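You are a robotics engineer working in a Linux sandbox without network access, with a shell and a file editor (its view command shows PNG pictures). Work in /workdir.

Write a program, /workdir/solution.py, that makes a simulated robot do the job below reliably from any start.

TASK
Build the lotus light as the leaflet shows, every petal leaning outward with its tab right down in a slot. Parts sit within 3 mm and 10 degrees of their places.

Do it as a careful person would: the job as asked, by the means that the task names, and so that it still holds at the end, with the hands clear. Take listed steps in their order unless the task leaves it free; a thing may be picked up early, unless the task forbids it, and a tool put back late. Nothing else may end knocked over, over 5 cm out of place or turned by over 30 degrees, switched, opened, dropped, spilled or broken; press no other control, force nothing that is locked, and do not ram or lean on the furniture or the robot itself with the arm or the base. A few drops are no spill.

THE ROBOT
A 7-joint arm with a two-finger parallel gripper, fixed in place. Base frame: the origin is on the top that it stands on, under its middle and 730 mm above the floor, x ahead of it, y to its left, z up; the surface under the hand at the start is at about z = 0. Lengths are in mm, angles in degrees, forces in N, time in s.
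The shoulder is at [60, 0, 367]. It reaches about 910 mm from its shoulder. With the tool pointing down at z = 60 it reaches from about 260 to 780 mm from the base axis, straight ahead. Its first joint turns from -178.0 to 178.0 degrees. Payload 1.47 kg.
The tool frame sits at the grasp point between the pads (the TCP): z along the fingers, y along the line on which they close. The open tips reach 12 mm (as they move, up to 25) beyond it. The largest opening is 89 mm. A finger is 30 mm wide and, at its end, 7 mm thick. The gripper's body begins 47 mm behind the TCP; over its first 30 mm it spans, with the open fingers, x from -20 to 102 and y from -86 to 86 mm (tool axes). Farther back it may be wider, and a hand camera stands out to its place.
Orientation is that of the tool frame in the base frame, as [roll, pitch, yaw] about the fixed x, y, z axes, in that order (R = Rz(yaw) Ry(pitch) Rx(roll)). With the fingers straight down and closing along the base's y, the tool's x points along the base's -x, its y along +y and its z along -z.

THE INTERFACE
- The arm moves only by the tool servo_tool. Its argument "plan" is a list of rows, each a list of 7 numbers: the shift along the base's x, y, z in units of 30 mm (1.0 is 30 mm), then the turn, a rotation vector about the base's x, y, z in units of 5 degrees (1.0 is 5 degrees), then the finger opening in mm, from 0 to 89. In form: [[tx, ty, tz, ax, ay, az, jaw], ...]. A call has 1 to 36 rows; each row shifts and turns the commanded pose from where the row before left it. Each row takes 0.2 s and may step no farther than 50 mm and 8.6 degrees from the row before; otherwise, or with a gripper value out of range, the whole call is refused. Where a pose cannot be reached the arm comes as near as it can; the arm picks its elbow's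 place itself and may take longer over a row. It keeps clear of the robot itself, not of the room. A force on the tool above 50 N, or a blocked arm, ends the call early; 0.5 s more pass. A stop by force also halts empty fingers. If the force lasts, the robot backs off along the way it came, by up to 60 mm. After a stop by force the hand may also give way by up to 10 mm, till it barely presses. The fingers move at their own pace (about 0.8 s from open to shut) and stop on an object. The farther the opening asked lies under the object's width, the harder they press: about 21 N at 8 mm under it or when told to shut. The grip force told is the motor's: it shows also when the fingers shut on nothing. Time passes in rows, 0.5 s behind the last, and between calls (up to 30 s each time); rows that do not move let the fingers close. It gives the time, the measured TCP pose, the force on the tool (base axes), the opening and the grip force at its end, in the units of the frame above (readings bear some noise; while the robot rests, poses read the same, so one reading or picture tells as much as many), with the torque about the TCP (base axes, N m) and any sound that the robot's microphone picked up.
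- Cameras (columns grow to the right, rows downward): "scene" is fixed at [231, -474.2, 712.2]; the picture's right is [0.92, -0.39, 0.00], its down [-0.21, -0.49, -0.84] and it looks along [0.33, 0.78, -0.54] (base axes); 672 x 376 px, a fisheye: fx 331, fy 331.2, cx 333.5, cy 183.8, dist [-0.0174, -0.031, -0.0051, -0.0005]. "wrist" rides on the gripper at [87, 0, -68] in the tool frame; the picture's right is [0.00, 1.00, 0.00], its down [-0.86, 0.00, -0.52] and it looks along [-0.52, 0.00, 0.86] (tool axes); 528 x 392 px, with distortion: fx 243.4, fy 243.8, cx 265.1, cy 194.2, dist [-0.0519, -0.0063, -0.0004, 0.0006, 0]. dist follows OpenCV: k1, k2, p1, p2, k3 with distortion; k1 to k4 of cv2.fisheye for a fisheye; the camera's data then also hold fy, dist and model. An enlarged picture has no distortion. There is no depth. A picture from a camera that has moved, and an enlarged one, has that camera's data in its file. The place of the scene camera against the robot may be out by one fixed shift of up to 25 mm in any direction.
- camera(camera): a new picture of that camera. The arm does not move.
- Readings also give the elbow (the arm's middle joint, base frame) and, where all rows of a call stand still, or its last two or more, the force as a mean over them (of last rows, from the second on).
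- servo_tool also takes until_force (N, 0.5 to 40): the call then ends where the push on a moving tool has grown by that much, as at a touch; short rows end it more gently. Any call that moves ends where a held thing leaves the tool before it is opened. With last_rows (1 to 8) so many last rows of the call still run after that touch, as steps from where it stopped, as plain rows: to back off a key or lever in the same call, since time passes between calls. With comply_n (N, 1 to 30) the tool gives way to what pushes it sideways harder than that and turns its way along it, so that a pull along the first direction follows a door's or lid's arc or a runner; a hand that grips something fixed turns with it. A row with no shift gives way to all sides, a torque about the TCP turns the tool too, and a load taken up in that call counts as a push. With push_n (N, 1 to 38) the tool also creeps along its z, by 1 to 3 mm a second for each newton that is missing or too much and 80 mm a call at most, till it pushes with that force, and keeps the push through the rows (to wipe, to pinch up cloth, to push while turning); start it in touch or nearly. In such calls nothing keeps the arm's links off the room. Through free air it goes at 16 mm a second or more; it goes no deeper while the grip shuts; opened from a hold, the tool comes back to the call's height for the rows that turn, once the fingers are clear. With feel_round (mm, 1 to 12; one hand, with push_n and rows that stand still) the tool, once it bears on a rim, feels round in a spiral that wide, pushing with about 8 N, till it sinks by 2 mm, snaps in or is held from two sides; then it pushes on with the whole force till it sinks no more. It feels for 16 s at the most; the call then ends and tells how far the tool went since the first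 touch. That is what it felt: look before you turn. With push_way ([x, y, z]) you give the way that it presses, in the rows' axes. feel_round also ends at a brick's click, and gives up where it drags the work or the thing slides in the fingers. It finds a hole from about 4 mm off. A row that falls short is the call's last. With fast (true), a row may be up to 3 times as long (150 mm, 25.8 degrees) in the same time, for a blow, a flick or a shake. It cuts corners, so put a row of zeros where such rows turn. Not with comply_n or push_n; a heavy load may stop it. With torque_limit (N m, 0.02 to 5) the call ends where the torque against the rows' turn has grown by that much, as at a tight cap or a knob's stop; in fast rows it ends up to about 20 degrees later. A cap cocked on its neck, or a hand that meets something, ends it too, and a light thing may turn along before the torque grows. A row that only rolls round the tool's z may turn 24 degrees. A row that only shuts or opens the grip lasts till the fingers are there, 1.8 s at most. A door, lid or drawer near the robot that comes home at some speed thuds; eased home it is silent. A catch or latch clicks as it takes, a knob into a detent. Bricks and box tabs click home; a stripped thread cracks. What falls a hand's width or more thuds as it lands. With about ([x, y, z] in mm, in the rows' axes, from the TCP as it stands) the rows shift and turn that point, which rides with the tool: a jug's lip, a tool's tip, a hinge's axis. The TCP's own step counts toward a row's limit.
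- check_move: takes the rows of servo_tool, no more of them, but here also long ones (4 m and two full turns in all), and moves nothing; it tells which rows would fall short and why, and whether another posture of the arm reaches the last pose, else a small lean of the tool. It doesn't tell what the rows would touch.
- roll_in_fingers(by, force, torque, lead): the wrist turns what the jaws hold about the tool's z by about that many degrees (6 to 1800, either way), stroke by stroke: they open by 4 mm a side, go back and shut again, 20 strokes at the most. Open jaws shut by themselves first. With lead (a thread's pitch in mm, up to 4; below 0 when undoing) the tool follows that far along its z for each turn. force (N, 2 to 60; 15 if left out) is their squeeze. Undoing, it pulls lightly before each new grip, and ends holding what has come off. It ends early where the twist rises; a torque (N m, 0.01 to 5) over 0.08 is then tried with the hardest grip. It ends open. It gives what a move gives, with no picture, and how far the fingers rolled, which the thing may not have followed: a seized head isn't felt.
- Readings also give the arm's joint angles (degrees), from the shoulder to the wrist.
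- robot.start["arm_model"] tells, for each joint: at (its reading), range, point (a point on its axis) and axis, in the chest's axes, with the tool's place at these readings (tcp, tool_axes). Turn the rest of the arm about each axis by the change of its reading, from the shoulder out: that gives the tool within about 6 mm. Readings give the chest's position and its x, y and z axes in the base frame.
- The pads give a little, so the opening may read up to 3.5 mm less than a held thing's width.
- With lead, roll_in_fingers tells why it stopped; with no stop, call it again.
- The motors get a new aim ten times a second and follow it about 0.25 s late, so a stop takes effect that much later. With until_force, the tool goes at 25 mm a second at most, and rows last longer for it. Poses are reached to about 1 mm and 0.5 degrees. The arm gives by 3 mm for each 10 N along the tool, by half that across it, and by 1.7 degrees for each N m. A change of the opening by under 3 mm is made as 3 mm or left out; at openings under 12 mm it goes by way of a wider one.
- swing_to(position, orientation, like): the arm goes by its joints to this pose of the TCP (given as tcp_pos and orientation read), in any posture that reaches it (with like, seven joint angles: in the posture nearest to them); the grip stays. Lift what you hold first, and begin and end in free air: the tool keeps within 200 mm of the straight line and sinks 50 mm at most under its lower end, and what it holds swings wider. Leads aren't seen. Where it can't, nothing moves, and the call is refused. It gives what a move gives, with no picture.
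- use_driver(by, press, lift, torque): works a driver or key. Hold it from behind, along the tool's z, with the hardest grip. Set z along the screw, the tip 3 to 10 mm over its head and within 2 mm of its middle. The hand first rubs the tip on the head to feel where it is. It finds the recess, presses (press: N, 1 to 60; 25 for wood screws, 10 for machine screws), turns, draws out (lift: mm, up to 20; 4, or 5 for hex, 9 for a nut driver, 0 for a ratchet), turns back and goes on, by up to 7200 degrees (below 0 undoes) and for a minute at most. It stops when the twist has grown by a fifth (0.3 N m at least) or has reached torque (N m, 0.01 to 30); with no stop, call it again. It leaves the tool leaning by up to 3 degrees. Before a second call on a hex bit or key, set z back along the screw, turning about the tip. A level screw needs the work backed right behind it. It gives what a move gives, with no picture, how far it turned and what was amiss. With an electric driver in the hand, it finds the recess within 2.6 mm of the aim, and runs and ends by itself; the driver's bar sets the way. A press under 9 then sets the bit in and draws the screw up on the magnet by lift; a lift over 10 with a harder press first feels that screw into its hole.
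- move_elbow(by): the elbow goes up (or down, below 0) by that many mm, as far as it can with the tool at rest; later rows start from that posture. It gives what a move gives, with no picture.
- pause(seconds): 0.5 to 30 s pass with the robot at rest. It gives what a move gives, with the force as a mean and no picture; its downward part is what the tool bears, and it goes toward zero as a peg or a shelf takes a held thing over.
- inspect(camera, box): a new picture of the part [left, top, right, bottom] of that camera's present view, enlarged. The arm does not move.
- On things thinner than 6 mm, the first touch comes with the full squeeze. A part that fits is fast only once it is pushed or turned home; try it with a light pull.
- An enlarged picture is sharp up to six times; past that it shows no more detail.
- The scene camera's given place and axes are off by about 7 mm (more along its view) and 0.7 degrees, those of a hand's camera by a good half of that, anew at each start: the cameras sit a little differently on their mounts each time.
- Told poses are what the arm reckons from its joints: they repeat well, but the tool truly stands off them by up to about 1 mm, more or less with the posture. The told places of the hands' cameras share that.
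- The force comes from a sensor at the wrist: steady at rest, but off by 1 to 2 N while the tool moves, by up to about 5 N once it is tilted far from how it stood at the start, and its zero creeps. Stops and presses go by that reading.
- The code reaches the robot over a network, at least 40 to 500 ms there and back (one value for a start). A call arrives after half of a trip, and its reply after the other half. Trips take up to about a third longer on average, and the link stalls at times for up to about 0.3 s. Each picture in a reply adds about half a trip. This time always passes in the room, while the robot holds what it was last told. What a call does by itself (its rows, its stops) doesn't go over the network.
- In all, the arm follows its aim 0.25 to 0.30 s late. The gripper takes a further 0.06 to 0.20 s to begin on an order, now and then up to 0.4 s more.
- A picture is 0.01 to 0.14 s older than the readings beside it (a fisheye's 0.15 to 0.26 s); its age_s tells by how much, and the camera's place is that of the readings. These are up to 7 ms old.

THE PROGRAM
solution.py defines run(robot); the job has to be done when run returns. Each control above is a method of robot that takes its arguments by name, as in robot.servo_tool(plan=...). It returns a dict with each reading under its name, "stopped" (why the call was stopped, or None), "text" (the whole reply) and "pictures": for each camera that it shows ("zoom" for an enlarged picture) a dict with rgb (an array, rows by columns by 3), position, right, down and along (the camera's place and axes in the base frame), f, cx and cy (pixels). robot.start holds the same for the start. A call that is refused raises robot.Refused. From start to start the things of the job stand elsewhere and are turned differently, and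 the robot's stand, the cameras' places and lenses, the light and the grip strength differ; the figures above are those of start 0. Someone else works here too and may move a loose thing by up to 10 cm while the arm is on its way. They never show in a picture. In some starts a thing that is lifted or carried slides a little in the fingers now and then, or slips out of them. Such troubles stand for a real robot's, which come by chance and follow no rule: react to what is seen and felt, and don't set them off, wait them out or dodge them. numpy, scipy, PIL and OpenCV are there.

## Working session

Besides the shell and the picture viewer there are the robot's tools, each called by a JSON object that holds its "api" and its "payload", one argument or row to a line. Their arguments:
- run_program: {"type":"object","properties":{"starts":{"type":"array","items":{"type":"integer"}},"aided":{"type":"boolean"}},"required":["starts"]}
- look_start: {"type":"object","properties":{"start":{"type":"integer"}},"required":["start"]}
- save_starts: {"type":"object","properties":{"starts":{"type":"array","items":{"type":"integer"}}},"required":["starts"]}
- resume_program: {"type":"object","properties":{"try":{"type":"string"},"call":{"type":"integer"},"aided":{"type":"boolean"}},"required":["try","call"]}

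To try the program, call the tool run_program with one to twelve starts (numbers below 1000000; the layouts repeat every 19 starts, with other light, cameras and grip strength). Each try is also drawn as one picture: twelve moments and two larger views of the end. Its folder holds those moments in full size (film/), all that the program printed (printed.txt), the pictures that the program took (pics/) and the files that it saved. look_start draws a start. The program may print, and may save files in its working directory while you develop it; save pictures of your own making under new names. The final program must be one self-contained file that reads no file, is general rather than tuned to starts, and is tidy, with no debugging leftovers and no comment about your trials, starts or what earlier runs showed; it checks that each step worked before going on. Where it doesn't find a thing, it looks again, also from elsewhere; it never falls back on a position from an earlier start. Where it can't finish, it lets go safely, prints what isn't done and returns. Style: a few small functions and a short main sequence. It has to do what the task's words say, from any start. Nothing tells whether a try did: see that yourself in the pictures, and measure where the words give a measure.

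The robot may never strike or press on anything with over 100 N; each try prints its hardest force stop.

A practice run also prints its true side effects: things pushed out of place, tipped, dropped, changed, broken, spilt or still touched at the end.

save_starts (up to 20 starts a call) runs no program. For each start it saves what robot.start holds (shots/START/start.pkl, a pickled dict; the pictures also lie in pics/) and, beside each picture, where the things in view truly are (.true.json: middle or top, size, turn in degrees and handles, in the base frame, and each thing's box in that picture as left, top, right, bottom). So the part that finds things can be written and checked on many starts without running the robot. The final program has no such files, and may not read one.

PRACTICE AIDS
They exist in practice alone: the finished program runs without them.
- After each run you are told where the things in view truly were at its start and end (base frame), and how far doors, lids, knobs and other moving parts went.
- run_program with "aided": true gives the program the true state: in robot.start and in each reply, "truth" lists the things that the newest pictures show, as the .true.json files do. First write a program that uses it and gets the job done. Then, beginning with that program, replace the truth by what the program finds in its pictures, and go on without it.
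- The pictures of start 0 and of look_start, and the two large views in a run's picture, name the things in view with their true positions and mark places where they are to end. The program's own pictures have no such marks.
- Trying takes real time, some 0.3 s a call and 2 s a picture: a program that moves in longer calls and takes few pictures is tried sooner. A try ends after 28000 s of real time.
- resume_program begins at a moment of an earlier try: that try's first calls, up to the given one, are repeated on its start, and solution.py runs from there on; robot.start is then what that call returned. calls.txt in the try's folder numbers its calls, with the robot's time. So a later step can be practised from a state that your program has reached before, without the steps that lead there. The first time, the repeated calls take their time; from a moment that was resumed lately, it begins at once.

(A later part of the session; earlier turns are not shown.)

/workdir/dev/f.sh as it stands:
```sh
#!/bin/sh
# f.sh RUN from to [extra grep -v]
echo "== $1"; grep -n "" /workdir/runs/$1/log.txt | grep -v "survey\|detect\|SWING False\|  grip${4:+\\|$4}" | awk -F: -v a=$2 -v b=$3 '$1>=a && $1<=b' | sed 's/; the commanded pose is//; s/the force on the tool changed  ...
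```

View /workdir/runs/031_start17/film.png

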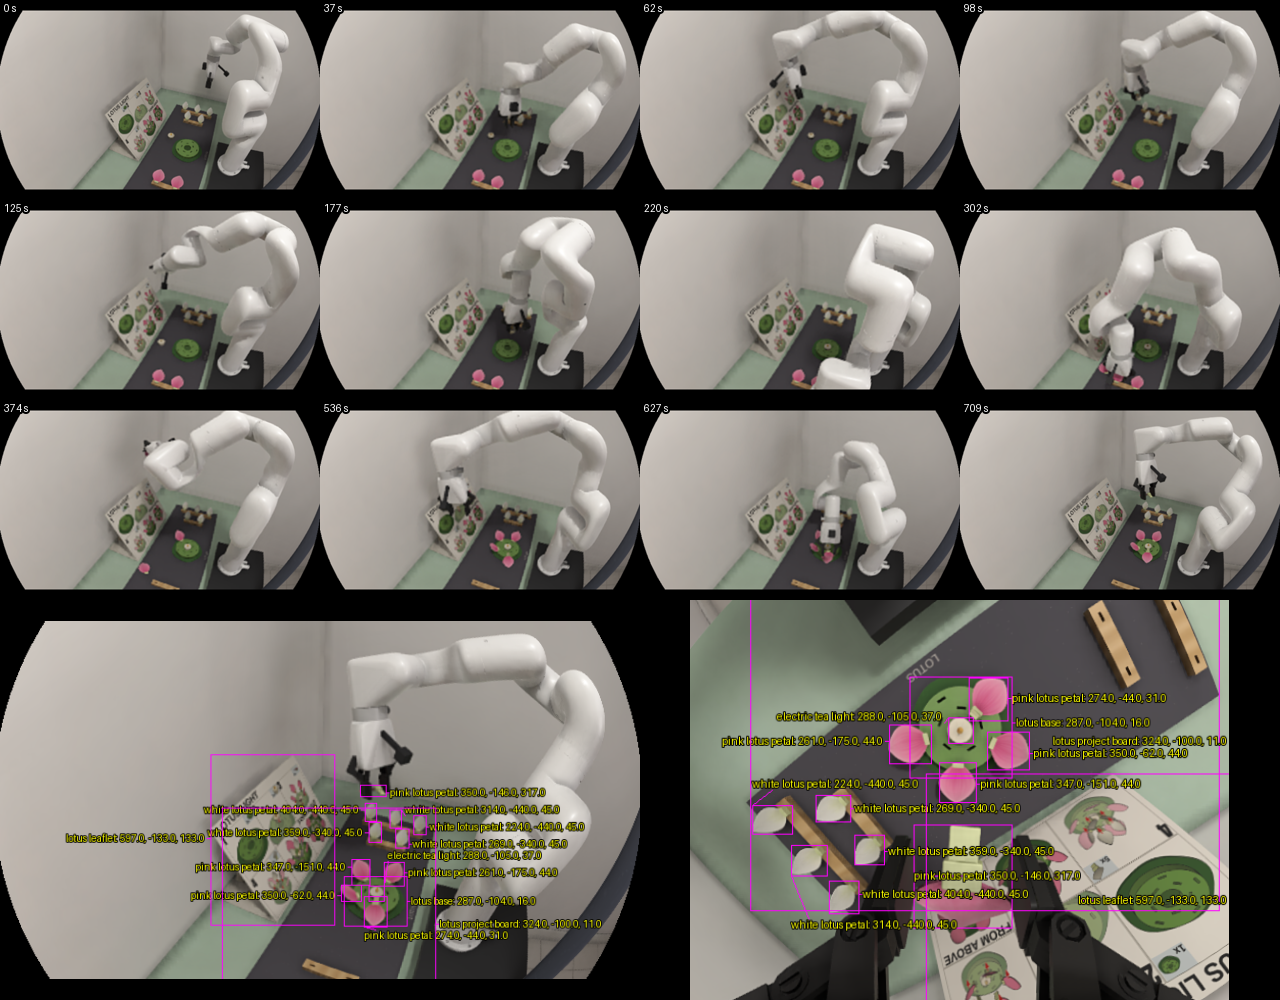

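```bash
cd /workdir; dev/f.sh 031_start17 322 410 "sits\|photo\|  base" ; dev/f.sh 031_start17 448 606 "photo\|  base" | head -70
```

```text
== 031_start17
322:PICK pink petal [100.26 226.24 8.36]<[-44. 40.7 -0.1] hold 0 [-12. 0. 15.5]<[ 0. 10. 0.] lean 30.67 26.36
323: reach True [ 14. 15. -11. 123. 27. 67. -150.]
325: seen [ 0.22 1.52 -0.98]<[-0.9 -0.4 -0. ] 0.72
327: seen [ 0.36 1.95 -1.06]<[-0.9 -0.6 0.4] 0.63
328: move 446.50 short by [1.37 0.12 1.77] 
329: closed 48.40 3.20 [0.60 -0.30 5.40]
330: load 0.44
333: held [ 6.12 -1.43 -6.58]<[ -0.2 -12.4 -4.8] 0.68 48.00 2.80
336: reach True [ 82. -17. -75. 149. 151. -44. -78.]
339: held [-5.64 0.1 6.95]<[-0.3 12.5 0. ] 0.62 48.00 2.40
340:!! Looking again: the pink petal has slid in the fingers.
364: reach True [ 51. 12. -76. 142. -158. -48. -151.]
367: held [-0.25 -0.1 0.05]<[ 0.1 0. -0. ] 0.69 48.00 2.60
368:place pink petal 10.13 True 0
373: held [ 0.06 -0.04 -0.17]<[-0.3 -0.2 -0.2] 0.69 48.00 2.10
375: foot [ 0.68 0.43 13.57]<[-0. -0.4 0.1] [-0.10 -0.70 1.00]
378: held [ 0.72 0.1 -0.84]<[-0.2 0.5 -0.3] 0.68 48.00 2.70
380: foot [0.43 0.24 1.83]<[-0.2 0.7 -0.2] [0.00 -1.00 1.10]
383: held [ 1.8 0.21 -1.16]<[-0.4 -3.8 -0.1] 0.69 48.00 2.60
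385: foot [ 2.54 -0.02 -5.41]<[-0.6 -3.6 -0.3] [0.20 -0.70 0.90]
388: held [-1.76 -0.2 1.32]<[0.4 3.5 0.1] 0.68 48.00 2.10
390: foot [-3.01 0.31 4.45]<[0.5 3.7 0.2] [0.20 -1.10 0.90]
393: held [ 0.1 -0.07 -0.06]<[ 0.1 0.3 -0.1] 0.70 48.00 2.20
395: foot [-0.02 0.38 1.93]<[0.1 0.5 0.2] [0.00 -0.90 1.10]
398: held [ 0.94 0.07 -0.34]<[-0.2 -3.8 0.1] 0.71 48.00 2.30
400: foot [ 1.21 0.12 -3.91]<[-0.1 -3.8 0.3] [0.40 -0.80 1.50]
403: held [-0.29 0.09 0.06]<[-0.3 0.6 -0.1] 0.76 48.00 2.50
405: foot [ -0.05 0.12 -15.61]<[-0.2 0.5 -0.1] [0.60 -0.90 1.30]
406: home [-0.84 0.16 -1.61]<[-0.2 0.5 -0.1] [0.60 -0.90 1.30] 48.00 2.50
410:!! Looking again: the pink petal does not sit right.
== 031_start17
448:PICK pink petal [105.42 147.75 16.5 ]<[102.5 51.8 -0. ] hold 0 [-12. 0. 12.5]<[ 0. 10. 0.] lean 41.76 58.58
449: reach True [ 14. 8. 20. 138. -48. 63. 144.]
451: seen [0.09 1.09 0.15]<[0.1 0.9 0.3] 0.86
453: seen [-0.16 0.73 0.22]<[0.1 1. 0.2] 0.86
454: closed 48.40 3.80 [2.60 -1.40 4.20]
455: load 0.24
458: held [-1.24 -0.15 -0.13]<[1.6 0.6 0.4] 0.71 47.20 2.60
461: reach True [-114. -8. 86. 146. -157. -44. -154.]
464: held [ 0.23 -0.05 -0.1 ]<[0.2 0.1 0.3] 0.75 47.20 2.40
465:place pink petal 10.67 True 0
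470: held [-2.11 -0.08 1.52]<[-1. 4.2 -0.9] 0.73 47.20 3.10
472: foot [-3.13 -0.41 15.09]<[-0.9 4. -0.7] [-0.10 -0.30 1.10]
475: held [-2.21 0.47 4.45]<[-0.4 6.8 0.1] 0.68 47.20 3.00
477: foot [-3.64 0.4 6.86]<[-0.7 6.7 -0.3] [-0.40 -0.30 2.40]
480: held [-2.62 0.01 3.58]<[-0.1 6.6 -0.2] 0.62 47.20 2.80
482: foot [-4.84 -0.7 6.79]<[-0.3 6.6 -0.3] [-0.10 -1.00 1.30]
485: held [-3.84 -0.02 4.29]<[0.2 8.9 0.2] 0.57 47.20 2.20
487: foot [-5.89 0.17 6.68]<[ 0. 8.9 -0.1] [-0.70 -0.60 1.40]
490: held [-7.69 0.03 11.49]<[ 0.3 21.5 0.6] 0.66 47.20 2.50
492: foot [-12.59 -0.2 8.09]<[ 0.5 21.5 0.2] [-0.80 -0.40 1.80]
493: move 629.80 short by [ 0.71 -1.14 5.21] 
496: held [-1.76 -0.13 1.82]<[-0. 4.1 -0.2] 0.74 47.20 2.60
499: foot [-5.72 -0.63 10.04]<[-0.1 7. -0.3] [-4.10 1.80 22.40]
500: move 631.00 short by [ 1.39 -2.01 8.25] 
503: held [ 0.04 -0.01 0.04]<[0. 0. 0.] 0.71 47.20 2.60
506: foot [-5.82 -0.86 11.62]<[-0.1 6.2 -0.1] [-4.10 2.10 41.40]
507: move 632.20 short by [ 0.98 -1.26 6.08] 
510: held [0.07 0.17 0.04]<[-0.1 -0.1 0.2] 0.75 47.20 2.10
513: foot [-5.55 -0.49 9.64]<[-0.3 7.2 -0. ] [-4.50 4.00 46.40]
514: move 633.70 short by [ 1.37 -2.06 12.13] stopped in row 2: force
517: held [-0.71 -0.16 0.93]<[ 0.1 1.3 -0.1] 0.66 47.20 2.40
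520: foot [-8.02 -0.89 10.43]<[-0.2 9.8 -0.1] [-1.00 -0.10 2.80]
521: move 637.10 short by [ 0.48 -2.02 11.61] stopped in row 3: the force on the tool passed its limit at 51 N (the 
524: held [ 0.02 -0.16 0.04]<[ 0.1 0.1 -0.4] 0.74 47.20 2.30
527: foot [-6.3 -0.03 15.27]<[-0.2 7.7 -0.2] [-2.20 0.60 2.40]
528: move 638.70 short by [ 3.49 -4.86 14.54] stopped in row 2: the force on the tool passed its limit at 57 N (the 
531: held [0.7 0.01 0.25]<[ 0.2 -0.2 0.2] 0.68 47.20 2.50
534: foot [-8.12 -1.98 17.99]<[-0.3 5.5 -0.1] [-1.00 -1.50 3.80]
535: move 640.50 short by [ 2.03 -1.96 10.82] stopped in row 3: the force on the tool passed its limit at 52 N (the 
538: held [-0.07 -0.03 0.02]<[-0.3 0.2 -0.2] 0.70 47.20 2.60
541: foot [-6.39 -1.32 14.25]<[-0.4 7.1 0. ] [-1.50 0.30 2.10]
542: move 642.00 short by [ 4.42 -4.97 19.72] stopped in row 2: force
545: held [-0.16 -0.09 0.04]<[0.3 0.6 0. ] 0.73 47.20 2.50
548: foot [-9.44 -2.95 16.47]<[-0.4 6.1 -0.3] [-1.20 -1.70 6.40]
549: move 643.60 short by [-1.1 2.1 -0.5] 
550: move 645.10 short by [ 1.02 0.77 10.7 ] 
553: held [-0.03 0.18 0.02]<[-0.2 0.1 0.3] 0.67 47.20 2.30
556: foot [-3.6 -1.08 14.18]<[-0.4 7.3 0.1] [-5.00 5.30 48.00]
557: move 646.40 short by [-1.16 1.96 9.61] stopped in row 1: the force on the tool passed its limit at 68 N (the 
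560: held [ 0.65 0.3 -0.2 ]<[-0.4 -2.2 0.2] 0.56 47.20 2.60
563: foot [-2.07 0.94 13.16]<[-0.8 7.8 0.4] [-2.60 0.80 2.30]
564: move 648.20 short by [ 2.05 -1.94 14.51] stopped in row 2: the force on the tool passed its limit at 58 N (the 
567: held [-0.39 -0.38 0.11]<[ 0.7 1.2 -0.2] 0.67 47.20 2.30
570: foot [-5.53 -1.6 17.67]<[-0.4 5.5 0.1] [-0.60 -1.20 3.20]
571: move 649.80 short by [ 2.77 -2.77 22.19] stopped in row 3: force
574: held [-0.33 0. 0.05]<[-0.2 0.8 -0. ] 0.65 47.20 2.20
577: foot [-6.34 -1.81 18.77]<[-0.5 5. 0. ] [-1.50 -0.70 5.80]
578: move 653.10 short by [ 1.37 -0.31 11.27] 
581: held [ 0.04 0.09 -0.07]<[-0. -0.1 0.1] 0.59 47.20 2.60
584: foot [-4.57 -1.24 14.63]<[-0. 7. -0.] [-5.10 4.20 47.60]
585: move 654.40 short by [ 2.3 -1.42 10.91] stopped in row 1: the force on the tool passed its limit at 60 N (the 
588: held [ 0.09 0.01 -0.18]<[ 0.5 -1.4 0.2] 0.53 47.20 3.00
591: foot [-6.56 -1.85 14.42]<[0.4 7.6 0.1] [-0.20 -1.10 3.90]
592: move 656.10 short by [ 0.41 -0.13 10.46] stopped in row 2: the force on the tool passed its limit at 53 N (the 
595: held [ 0.01 -0.03 0.02]<[-0.5 0.1 -0.2] 0.53 47.20 2.20
598: foot [-3.99 -0.56 13.91]<[-0.1 6.8 -0.2] [-2.30 0.00 1.50]
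599: move 657.60 short by [ 2.81 -2.2 19.77] stopped in row 2: force
602: held [-2.02 0.14 -0.56]<[0.5 1.4 0.1] 0.57 47.20 2.00
605: foot [-7.92 -2.1 15.99]<[ 0.3 6. -0.3] [-1.20 -2.00 5.20]
```

```bash
cd /workdir && wc -l src/*.py && cat src/a_geom.py src/b_model.py
```

```text
   71 src/a_geom.py
  194 src/b_model.py
  174 src/c_vision.py
  279 src/d_arm.py
  292 src/e_job.py
   88 src/f_plan.py
  237 src/g_steps.py
 1335 total
"""Builds the lotus light: the tea light, then five pink and five white petals.

Poses are 4x4 matrices in the base frame (mm, degrees). Everything is found with the wrist
camera by matching models of the kit's parts to its pictures.
"""
from collections import namedtuple
from contextlib import suppress
from functools import cached_property
from itertools import islice, product

import cv2
import numpy as np
from scipy.optimize import least_squares
from scipy.spatial.transform import Rotation

RANDOM = np.random.default_rng(0)
inv, norm = np.linalg.inv, np.linalg.norm


# ---------------------------------------------------------------- geometry

def pose(position=(0, 0, 0), rotation=np.eye(3)):
    position, rotation = np.asarray(position, float), np.asarray(rotation, float)
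    T = np.tile(np.eye(4), np.broadcast_shapes(position.shape[:-1], rotation.shape[:-2]) + (1, 1))
    T[..., :3, :3], T[..., :3, 3] = rotation, position
    return T


def shift(x=0, y=0, z=0):
    return pose((x, y, z))


def turn(axis, angle):
    return twist(np.multiply.outer(angle, np.eye(6)[3 + 'xyz'.index(axis)]))


def twist(steps):
    """Poses from rows of three shifts and a rotation vector."""
    steps = np.asarray(steps, float)
    rotation = Rotation.from_rotvec(steps[..., 3:6].reshape(-1, 3), degrees=True).as_matrix()
    return pose(steps[..., :3], rotation.reshape(steps.shape[:-1] + (3, 3)))


def rotation_vector(R):
    return Rotation.from_matrix(R[..., :3, :3]).as_rotvec(degrees=True)


def placed(T, points):
    return np.asarray(points, float) @ np.swapaxes(T[..., :3, :3], -1, -2) + T[..., None, :3, 3]


def grid(*axes):
    return np.stack(np.meshgrid(*axes, indexing='ij'), -1).reshape(-1, len(axes)).astype(float)


def ring(radius, z, count=24):
    angle = np.arange(count) * 2 * np.pi / count
    return np.c_[radius * np.cos(angle), radius * np.sin(angle), np.full(count, float(z))]


def dot(a, b):
    return (a * b).sum(-1, keepdims=True)


def unit(v):
    return v / (norm(v, axis=-1, keepdims=True) + 1e-9)


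def ramp(x, low, high):
    return np.clip((x - low) / (high - low), 0, 1)


# ---------------------------------------------------------------- models of the parts

# A place to grip a part: the jaws close along the frame's y, from the opening to the width.
Hold = namedtuple('Hold', 'frame width opening cost')


class Shape:
    """A part: coloured probe points for a coarse search, and its outline for a fine fit.

    A probe is (colour, points, weight); a negative weight means that the colour is not there.
    A body is (colour, rings), a closed surface through a stack of rings of points.
    A flat thing has fixed edges (points, outward directions, colours) for its outline.
    """

    def __init__(self, probes, bodies=(), centre=(0, 0, 0), edges=None):
        self.probes, self.centre, self.edges = probes, np.array(centre, float), edges
        self.colours = [colour for colour, _ in bodies]
        self.bodies = [np.concatenate([0 * r[:1] + r[0].mean(0), r, 0 * r[:1] + r[-1].mean(0)])
                       for _, r in bodies]

    @cached_property
    def triangles(self):
        corners, owner = [], []
        for index, a in enumerate(self.bodies):
            b = np.roll(a, -1, 1)
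            for trio in ((a[:-1], b[:-1], b[1:]), (a[:-1], b[1:], a[1:])):
                corners.append(np.stack(trio, 2).reshape(-1, 3, 3))
                owner.append(np.full(len(corners[-1]), index))
        return np.concatenate(corners), np.concatenate(owner)

    @cached_property
    def cloud(self):
        corners = self.triangles[0]
        return np.unique(np.r_[corners[:, 0], corners.mean(1)].round(1), axis=0)

    @cached_property
    def radius(self):
        return norm(self.cloud - self.centre, axis=1).max()

    def first_hit(self, eye, targets):
        """For rays from the eye: how far (1 at the target) they first meet a body, and which."""
        corners, owner = self.triangles
        u, v, s = corners[:, 1] - corners[:, 0], corners[:, 2] - corners[:, 0], eye - corners[:, 0]
        rays, q = targets - eye, np.cross(s, u)
        det = rays @ np.cross(v, u).T + 1e-12
        a, b, t = rays @ np.cross(v, s).T / det, rays @ q.T / det, (v * q).sum(1) / det
        t = np.where((a >= 0) & (b >= 0) & (a + b <= 1) & (t > 0), t, np.inf)
        return t.min(1), owner[t.argmin(1)]

    def outline(self, eye):
        """Visible silhouette: points, their outward directions, and the colour inside."""
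        if self.edges:
            return self.edges
        found = []
        for index, a in enumerate(self.bodies):
            b = np.roll(a, -1, 1)
            normal = unit(np.cross(b[1:] - a[:-1], a[1:] - b[:-1]))
            front = (normal * (eye - (a[:-1] + a[1:] + b[:-1] + b[1:]) / 4)).sum(-1) > 0
            lengthwise = (a[:-1], a[1:], normal + np.roll(normal, 1, 1), front != np.roll(front, 1, 1))
            crosswise = (a[1:-1], b[1:-1], normal[1:] + normal[:-1], front[1:] != front[:-1])
            for start, end, out, edge in (lengthwise, crosswise):
                start, step, out = start[edge], (end - start)[edge], out[edge]
                side = unit(np.cross(step, start - eye))
                side *= np.sign((side * out).sum(1))[:, None]
                count = np.round(norm(step, axis=1) / 1.6).astype(int)
                i = np.repeat(np.arange(len(count)), count)
                along = (np.arange(len(i)) - (np.cumsum(count) - count)[i] + 0.5) / count[i]
                found.append((start[i] + along[:, None] * step[i], side[i], np.full(len(i), index)))
        points, sides, body = (np.concatenate(column) for column in zip(*found))
        depth, behind = self.first_hit(eye, points + 0.15 * sides)
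        colours = np.array(self.colours)
        seen = np.isinf(depth) | ((depth > 1.005) & (colours[behind] != colours[body]))
        return points[seen], sides[seen], colours[body[seen]]


def block(x, y, bottom, top, bevel):
    """Rings of a box with bevelled edges."""
    def section(a, b, z):
        quarter = np.array([[a, b - bevel, z], [a - bevel, b, z]])
        half = np.r_[quarter, quarter[::-1] * [-1, 1, 1]]
        return np.r_[half, half * [-1, -1, 1]]
    a, b = x / 2, y / 2
    return np.array([section(a - bevel, b - bevel, bottom), section(a, b, bottom + bevel),
                     section(a, b, top - bevel), section(a - bevel, b - bevel, top)])


class Petal(Shape):
    """Origin under the collar, x the way it leans, z up. It is held by its edges at `centre`."""
    STATIONS = np.array([0, .06, .12, .2, .28, .36, .44, .52, .6, .68, .76, .84, .92, 1])
    count, sunk, tab, soft, spins = 5, 14, 14, True, [np.eye(4)]
    attitudes = [turn('z', yaw) @ turn('y', tilt) for yaw in range(0, 360, 30) for tilt in (2, 40, 75, -115)]

    def __init__(self, colour, rest, leans, settled, root, lean, length, cup, half_widths, rim):
        half, rim = np.array(half_widths), np.array(rim)
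        blade = shift(root[0], 0, root[1]) @ turn('y', lean)
        across = np.linspace(-1, 1, 7)
        depth = cup * (half[:, None] / 20) ** 2 * (1 - across ** 2) - rim[:, None]
        sheet = np.stack(np.broadcast_arrays(depth, half[:, None] * across, length * self.STATIONS[:, None]), -1)
        rings = np.concatenate([sheet + [0.65, 0, 0], sheet[:, ::-1] - [0.65, 0, 0]], 1)
        edge = np.concatenate([sheet[2:, 0], sheet[2:, -1]])
        beyond = edge + 3.5 * unit(edge - sheet[6, [0, -1]].mean(0))
        inside = (sheet[2:-1] * [1, 0.85, 1])[:, [0, 1, 3, 5, 6]].reshape(-1, 3)
        probes = [(colour, placed(blade, inside), 1), (colour, placed(blade, beyond), -0.7),
                  ('collar', grid([-2, 2], [-6, 0, 6], [3, 8]), 0.3)]
        bodies = [(colour, placed(blade, rings)), ('collar', block(7.9, 17.9, 0, 11.2, 0.4)),
                  ('collar', block(3.9, 14.0, -self.tab, 1, 0.55))]
        super().__init__(probes, bodies, placed(blade, sheet[half.argmax(), [0, -1]]).mean(0))
        self.colour, self.width, self.name = colour, 2 * half.max(), colour + ' petal'
        self.rests, self.leans, self.settled = (rest, 35, 10), leans, settled
        spine = placed(blade, sheet[-4:, 3])
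        tip = pose(spine[1:3].mean(0)) @ turn('y', np.degrees(np.arctan2(*(spine[-1] - spine[0])[::2])))
        self.holds = [Hold(pose(self.centre), self.width, self.width + 6, 0), Hold(tip @ turn('z', 90), 4, 30, 1)]
        for askew, width, cost in ((0, 17.9, 0.3), (18, 19.5, 0.9), (-18, 19.5, 0.9), (90, 7.9, 0.6),
                                   (70, 13.5, 1.2), (-70, 13.5, 1.2), (45, 18.3, 2), (-45, 18.3, 2)):
            self.holds.append(Hold(shift(z=3.5) @ turn('z', askew), width, width + 5, cost))


class Light(Shape):
    """The tea light; origin under its middle."""
    colour, width, name, rests, leans = 'candle', 38, 'tea light', (0,), range(-45, 46, 15)
    count, sunk, tab, soft, spins = 1, 8, 0, False, [turn('z', yaw) for yaw in range(0, 360, 30)]
    settled, attitudes = np.eye(4), [np.eye(4)] + [turn('z', yaw) @ turn('y', 90) for yaw in range(0, 360, 45)]

    def __init__(self):
        def lathe(*profile):
            return np.array([ring(radius, z) for radius, z in profile])
        probes = [('cream', ring(14, 19), 1), ('cream', ring(24, 19), -0.5),
                  ('flame', np.r_[ring(2, 24, 4), ring(2, 29, 4)], 0.7)]
        bodies = [('cup', lathe((18, 0), (19, 1), (19, 16.4))), ('cream', lathe((19, 18.6), (18, 19.6))),
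                  ('flame', lathe((2.75, 19.8), (4.9, 24.7), (2.95, 31.2), (0.6, 36.7)))]
        super().__init__(probes, bodies, (0, 0, 16))
        self.holds = [Hold(pose(self.centre), self.width, self.width + 6, 0)]


class Base(Shape):
    """The lotus base; origin in the middle of its top, x toward an inner slot."""
    INNER = [turn('z', 72 * k) @ shift(33) for k in range(5)]
    OUTER = [turn('z', 36 + 72 * k) @ shift(53) for k in range(5)]
    SLOT = np.array([2.15, 7.2, 0])

    def __init__(self):
        slots = np.array(self.INNER + self.OUTER)
        probes = [('green', np.r_[ring(25, 0, 6), ring(45, 0, 12), ring(60, 0)], 1), ('green', ring(95, -20), -1),
                  ('dark', placed(slots, grid([0], [-4, 0, 4], [0])).reshape(-1, 3), 0.5)]
        rim = np.r_[grid([-1, 1], np.linspace(-0.8, 0.8, 8), [0]), grid([-0.5, 0, 0.5], [-1, 1], [0])]
        points = placed(slots, rim * self.SLOT).reshape(-1, 3)
        sides = placed(slots, rim * self.SLOT - np.trunc(rim)).reshape(-1, 3) - points
        points = np.r_[points, ring(64, 0, 90), ring(19.6, 0, 30)]
        edges = points, np.r_[sides, ring(1, 0, 90), -ring(1, 0, 30)], np.full(len(points), 'green')
        super().__init__(probes, [('green', np.array([ring(64, -20), ring(64, -0.2)]))], edges=edges)


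class Flower(Shape):
    """The base and the parts seated in it, as one thing."""

    def __init__(self, seated):
        self.members = [(BASE, np.eye(4))] + [(part, seat @ part.settled) for part, seat in seated]
        super().__init__([(colour, placed(T, points), weight)
                          for shape, T in self.members for colour, points, weight in shape.probes])

    def outline(self, eye):
        found = []
        for shape, T in self.members:
            points, sides, colours = shape.outline(placed(inv(T), eye)[0])
            points, sides = placed(T, points), sides @ T[:3, :3].T
            shown = unhidden(points + 0.3 * sides, eye, [other for other in self.members if other[1] is not T])
            found.append((points[shown], sides[shown], colours[shown]))
        return [np.concatenate(column) for column in zip(*found)]


def border(half_x, half_y, z):
    """Points round a rectangle."""
    along = np.linspace(-0.95, 0.95, 16)
    return np.r_[grid([-1, 1], along, [1]), grid(along, [-1, 1], [1])] * [half_x, half_y, z]


PINK = Petal('pink', 52, range(-25, 31, 5), shift(0.45, 0, 0.2) @ turn('y', 1.8), (1.3, 9.6), 47.5, 62.7, 2.6,
             [10.08, 14.34, 18.13, 22.19, 25.24, 27.32, 28.21, 27.94, 26.35, 23.56, 19.65, 14.74, 8.81, .3],
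             [-.32, -.92, -1.43, -1.79, -2.01, -2.22, -2.52, -2.94, -3.40, -3.81, -3.98, -3.64, -2.57, -1.09])
WHITE = Petal('white', 73, range(-25, 21, 5), shift(0.25, 0, 0.6) @ turn('y', 0.6), (1.6, 10.0), 21.0, 54.5, 4.74,
              [8.91, 12.75, 15.89, 19.02, 20.57, 21.15, 20.71, 19.27, 17.33, 14.84, 11.96, 8.67, 4.93, .3],
              [.38, .37, .52, .72, .83, .70, .30, -.24, -.77, -1.22, -1.48, -1.49, -1.12, -.45])
LIGHT, BASE = Light(), Base()
SEATS = {LIGHT: [shift(z=-8) @ spin for spin in LIGHT.spins], PINK: BASE.OUTER, WHITE: BASE.INNER}
BOARD = Shape([('board', border(160 - inset, 400 - inset, 6), np.sign(inset)) for inset in (-25, -6, 6, 25)],
              edges=(border(160, 400, 4), np.trunc(border(1, 1, 0)), np.full(64, 'board')))
SLOPE = turn('y', -54)
LEAFLET = Shape([('white', placed(SLOPE, np.r_[grid([8], range(-200, 201, 20), [0]),
                                               grid(range(10, 150, 14), [-203, 203], [0])]), 1),
                 ('white', np.r_[grid([-10], range(-200, 201, 20), [0]),
                                 grid(range(0, 40, 4), [-222, 222], [0])], -1)],
                [('white', placed(SLOPE @ shift(163), block(326, 420, -1, 0, 0.2)))])
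```

```bash
cd /workdir && cat src/c_vision.py
```

```text
# ---------------------------------------------------------------- pictures and model matching

REACHES = (4, 3, 2, 1.2, 0.8, 0.6)


class Eye:
    """What is learnt about the wrist camera: its mount and its colour cast."""

    def __init__(self, picture, tcp):
        self.mount = pose(camera_axes(picture).T @ (picture['position'] - np.array(tcp)))
        self.f, self.middle = picture['f'], np.array([picture['cx'], picture['cy']])
        self.size, self.grey = np.array(picture['rgb'].shape[1::-1]), np.zeros(2)


def camera_axes(picture):
    return Rotation.from_matrix(np.c_[picture['right'], picture['down'], picture['along']]).as_matrix()


class View:
    """One undistorted picture with its camera."""

    def __init__(self, picture, hand, width, eye):
        self.rgb, self.hand, self.width, self.eye = picture['rgb'].astype(np.float32), hand, width, eye
        self.told = pose(hand[:3, 3], camera_axes(picture))
        self.f, self.middle = picture['f'], np.array([picture['cx'], picture['cy']])
        self.size = np.array(self.rgb.shape[1::-1])

    @property
    def pose(self):
        return self.told @ self.eye.mount

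    def project(self, points):
        local = placed(inv(self.pose), points)
        return local[..., :2] * self.f / np.maximum(local[..., 2:], 1) + self.middle

    @cached_property
    def chroma(self):
        level = np.log(cv2.GaussianBlur(self.rgb, (0, 0), 1.0) + 3)
        return level[..., [0, 2]] - level[..., 1:2]

    @cached_property
    def contrast(self):
        mix = np.float32([[0.3, 0.5, 0.2], [1.5, -1.5, 0], [0, -1.5, 1.5]])
        return cv2.GaussianBlur(self.rgb, (0, 0), 0.8) @ mix.T

    @cached_property
    def clear(self):
        """1 where the fingers are not in the picture."""
        mask = np.ones(self.rgb.shape[:2], np.float32)
        for low, high in finger_boxes(self.width):
            corners = self.project(placed(self.hand, grid(*zip(low - 1, high + 1))))
            cv2.fillConvexPoly(mask, cv2.convexHull(np.int32(corners.clip(-9999, 9999))), 0)
        return mask

    @cached_property
    def colours(self):
        """How well each pixel fits each material (0 to 1, a half if unknown), by hue against the board's."""
        red, blue = np.moveaxis(self.chroma - self.eye.grey.astype(np.float32), -1, 0)
        level = self.contrast[..., 0]
        lit = ramp(level, 35, 55)
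        pale = lit * ramp(np.abs(red + 0.005 - 0.15 * blue), 0.065, 0.035)
        maps = dict(pink=lit * ramp(red, 0.12, 0.22) * ramp(blue, -0.2, -0.1),
                    white=pale * ramp(blue, -0.04, -0.08) * ramp(blue, -0.34, -0.27),
                    collar=lit * ramp(np.abs(red + 0.02), 0.11, 0.07) * ramp(np.abs(blue + 0.38), 0.19, 0.12),
                    cream=lit * ramp(np.abs(red - 0.02), 0.08, 0.05) * ramp(np.abs(blue + 0.2), 0.12, 0.07),
                    flame=ramp(red, 0.08, 0.16) * ramp(blue, -0.5, -0.65),
                    green=ramp(red, -0.12, -0.2) * ramp(blue, -0.3, -0.42),
                    board=ramp(np.hypot(red, blue), 0.1, 0.06), cup=0.5 * lit,
                    dark=ramp(level / (cv2.GaussianBlur(level, (0, 0), 12) + 1), 0.9, 0.6))
        maps['candle'] = np.maximum(maps['cream'], maps['flame']) * cv2.dilate(maps['flame'], np.ones((31, 31)))
        return {name: (0.5 + (fit - 0.5) * self.clear).astype(np.float32) for name, fit in maps.items()}


def sample(image, pixels, outside=0.0):
    flat = pixels.reshape(-1, pixels.shape[-2], 2).astype(np.float32)
    values = cv2.remap(image, flat, None, cv2.INTER_LINEAR, borderValue=(outside,) * 4)
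    return values.reshape(pixels.shape[:-1] + image.shape[2:])


def match(shape, poses, views):
    """How well the probes fit at each pose: 1 at best, 0 where nothing is seen."""
    score = 0
    for view, (colour, points, weight) in product(views, shape.probes):
        seen = sample(view.colours[colour], view.project(placed(poses, points)), 0.5)
        score = score + weight * (2 * seen.mean(-1) - 1)
    return score / len(views) / sum(abs(weight) for _, _, weight in shape.probes)


def search(shape, seeds, views, spread, keep=1, rounds=9, tries=60):
    """Climbs from each seed pose by ever smaller random steps; gives the best poses."""
    best, spread = np.array(seeds) @ pose(shape.centre), np.array(spread, float)
    for _ in range(rounds):
        steps = RANDOM.normal(size=(len(best), tries, 6)) * spread
        steps[:, 0] = 0
        poses = best[:, None] @ twist(steps)
        score = match(shape, poses @ pose(-shape.centre), views)
        order = np.argsort(-score.max(1))[:max(keep, int(0.75 * len(best)))]
        best, spread = poses[order, score.argmax(1)[order]], 0.75 * spread
    return best[:keep] @ pose(-shape.centre)


def find_edges(view, pixels, normals, colours, reach):
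    """Offset along each normal of the clearest edge within reach, and how clear it is."""
    steps = np.arange(-reach - 1, reach + 1.01, 0.5)
    line = pixels[:, None] + normals[:, None] * steps[:, None]
    slope = norm(np.gradient(sample(view.contrast, line), 0.5, axis=1), axis=2)
    inside = np.zeros_like(slope)
    for colour in set(colours):
        chosen = colours == colour
        inside[chosen] = sample(view.colours[colour], line[chosen] - 3 * normals[chosen, None])
    peak = (slope >= np.roll(slope, 1, 1)) & (slope >= np.roll(slope, -1, 1)) & (np.abs(steps) <= reach)
    merit = peak * np.sqrt(slope) * (0.4 + inside) * np.exp(-0.7 * (steps / reach) ** 2)
    at = (np.arange(len(line)), merit.argmax(1))
    near = np.maximum(slope - 0.6 * slope[at][:, None], 0) * (np.abs(steps - steps[at[1], None]) < 2)
    clear = ramp(slope[at], 1.5, 5) * peak[at] * (0.5 + 0.5 * inside[at])
    return (near * steps).sum(1) / (near.sum(1) + 1e-9), clear


def best(scored):
    return max(scored, key=lambda pair: pair[1])


def unhidden(points, eye, others):
    """Which points no other thing hides from the eye."""
    shown = np.ones(len(points), bool)
    for shape, T in others:
        local, source = placed(inv(T), points), placed(inv(T), eye)[0]
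        near = norm(np.cross(unit(local - source), shape.centre - source), axis=1) < shape.radius
        if near.any():
            shown[near] &= shape.first_hit(source, local[near])[0] > 1
    return shown


def refine(shape, start, views, doubt, others=(), squeeze=1.0, reaches=REACHES):
    """Fits the outline to edges. doubt: how far each shift, turn and the squeeze may be off.

    Gives the pose and the share of the outline that lies on an edge.
    """
    def posed(x):
        scale = np.eye(4) + np.diag([0, 1, 0, 0]) * (squeeze - 1 + x[..., 6, None, None])
        return start @ pose(shape.centre) @ twist(x) @ scale @ pose(-shape.centre)

    x, doubt, quality = np.zeros(7), np.r_[doubt, 0][:7] + 1e-4, 0
    for reach in reaches:
        slopes, errors, weights = [], [], []
        for view in views:
            T, eye = posed(x), view.pose[:3, 3]
            points, sides, colours = shape.outline(placed(inv(T), eye)[0])
            scale = view.f / norm(placed(T, shape.centre) - eye)
            pixels, span = view.project(placed(T, points)), max(2, np.ceil(reach * scale))
            shown = ((pixels > span + 2) & (pixels < view.size - span - 3)).all(1)
            shown &= (sample(view.clear, pixels) > 0.5) | (norm(placed(T, points) - eye, axis=1) < 135)
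            shown[shown] = unhidden(placed(T, points + 0.3 * sides)[shown], eye, others)
            if not shown.any():
                continue
            points, pixels = points[shown], pixels[shown]
            normals = unit(view.project(placed(T, points + 0.01 * sides[shown])) - pixels)
            offset, clear = find_edges(view, pixels, normals, colours[shown], span)
            moved = view.project(placed(posed(x + 1e-3 * np.eye(7)), points)) - pixels
            noise = max(0.6, span / 4)
            slopes.append((moved * normals).sum(-1).T / 1e-3 / noise)
            errors.append(offset / noise)
            weights.append(clear)
        if not slopes:
            return start, 0
        J, error, weight = (np.concatenate(column) for column in (slopes, errors, weights))
        step = np.zeros(7)
        for _ in range(6):
            w = 0.25 * weight / (1 + (error - J @ step) ** 2)
            step = np.linalg.solve((J.T * w) @ J + np.diag(doubt ** -2), (J.T * w) @ error - x / doubt ** 2)
        x, quality = x + step, np.mean(weight / (1 + (error - J @ step) ** 2 / 2))
    return start @ pose(shape.centre) @ twist(x) @ pose(-shape.centre), quality
```

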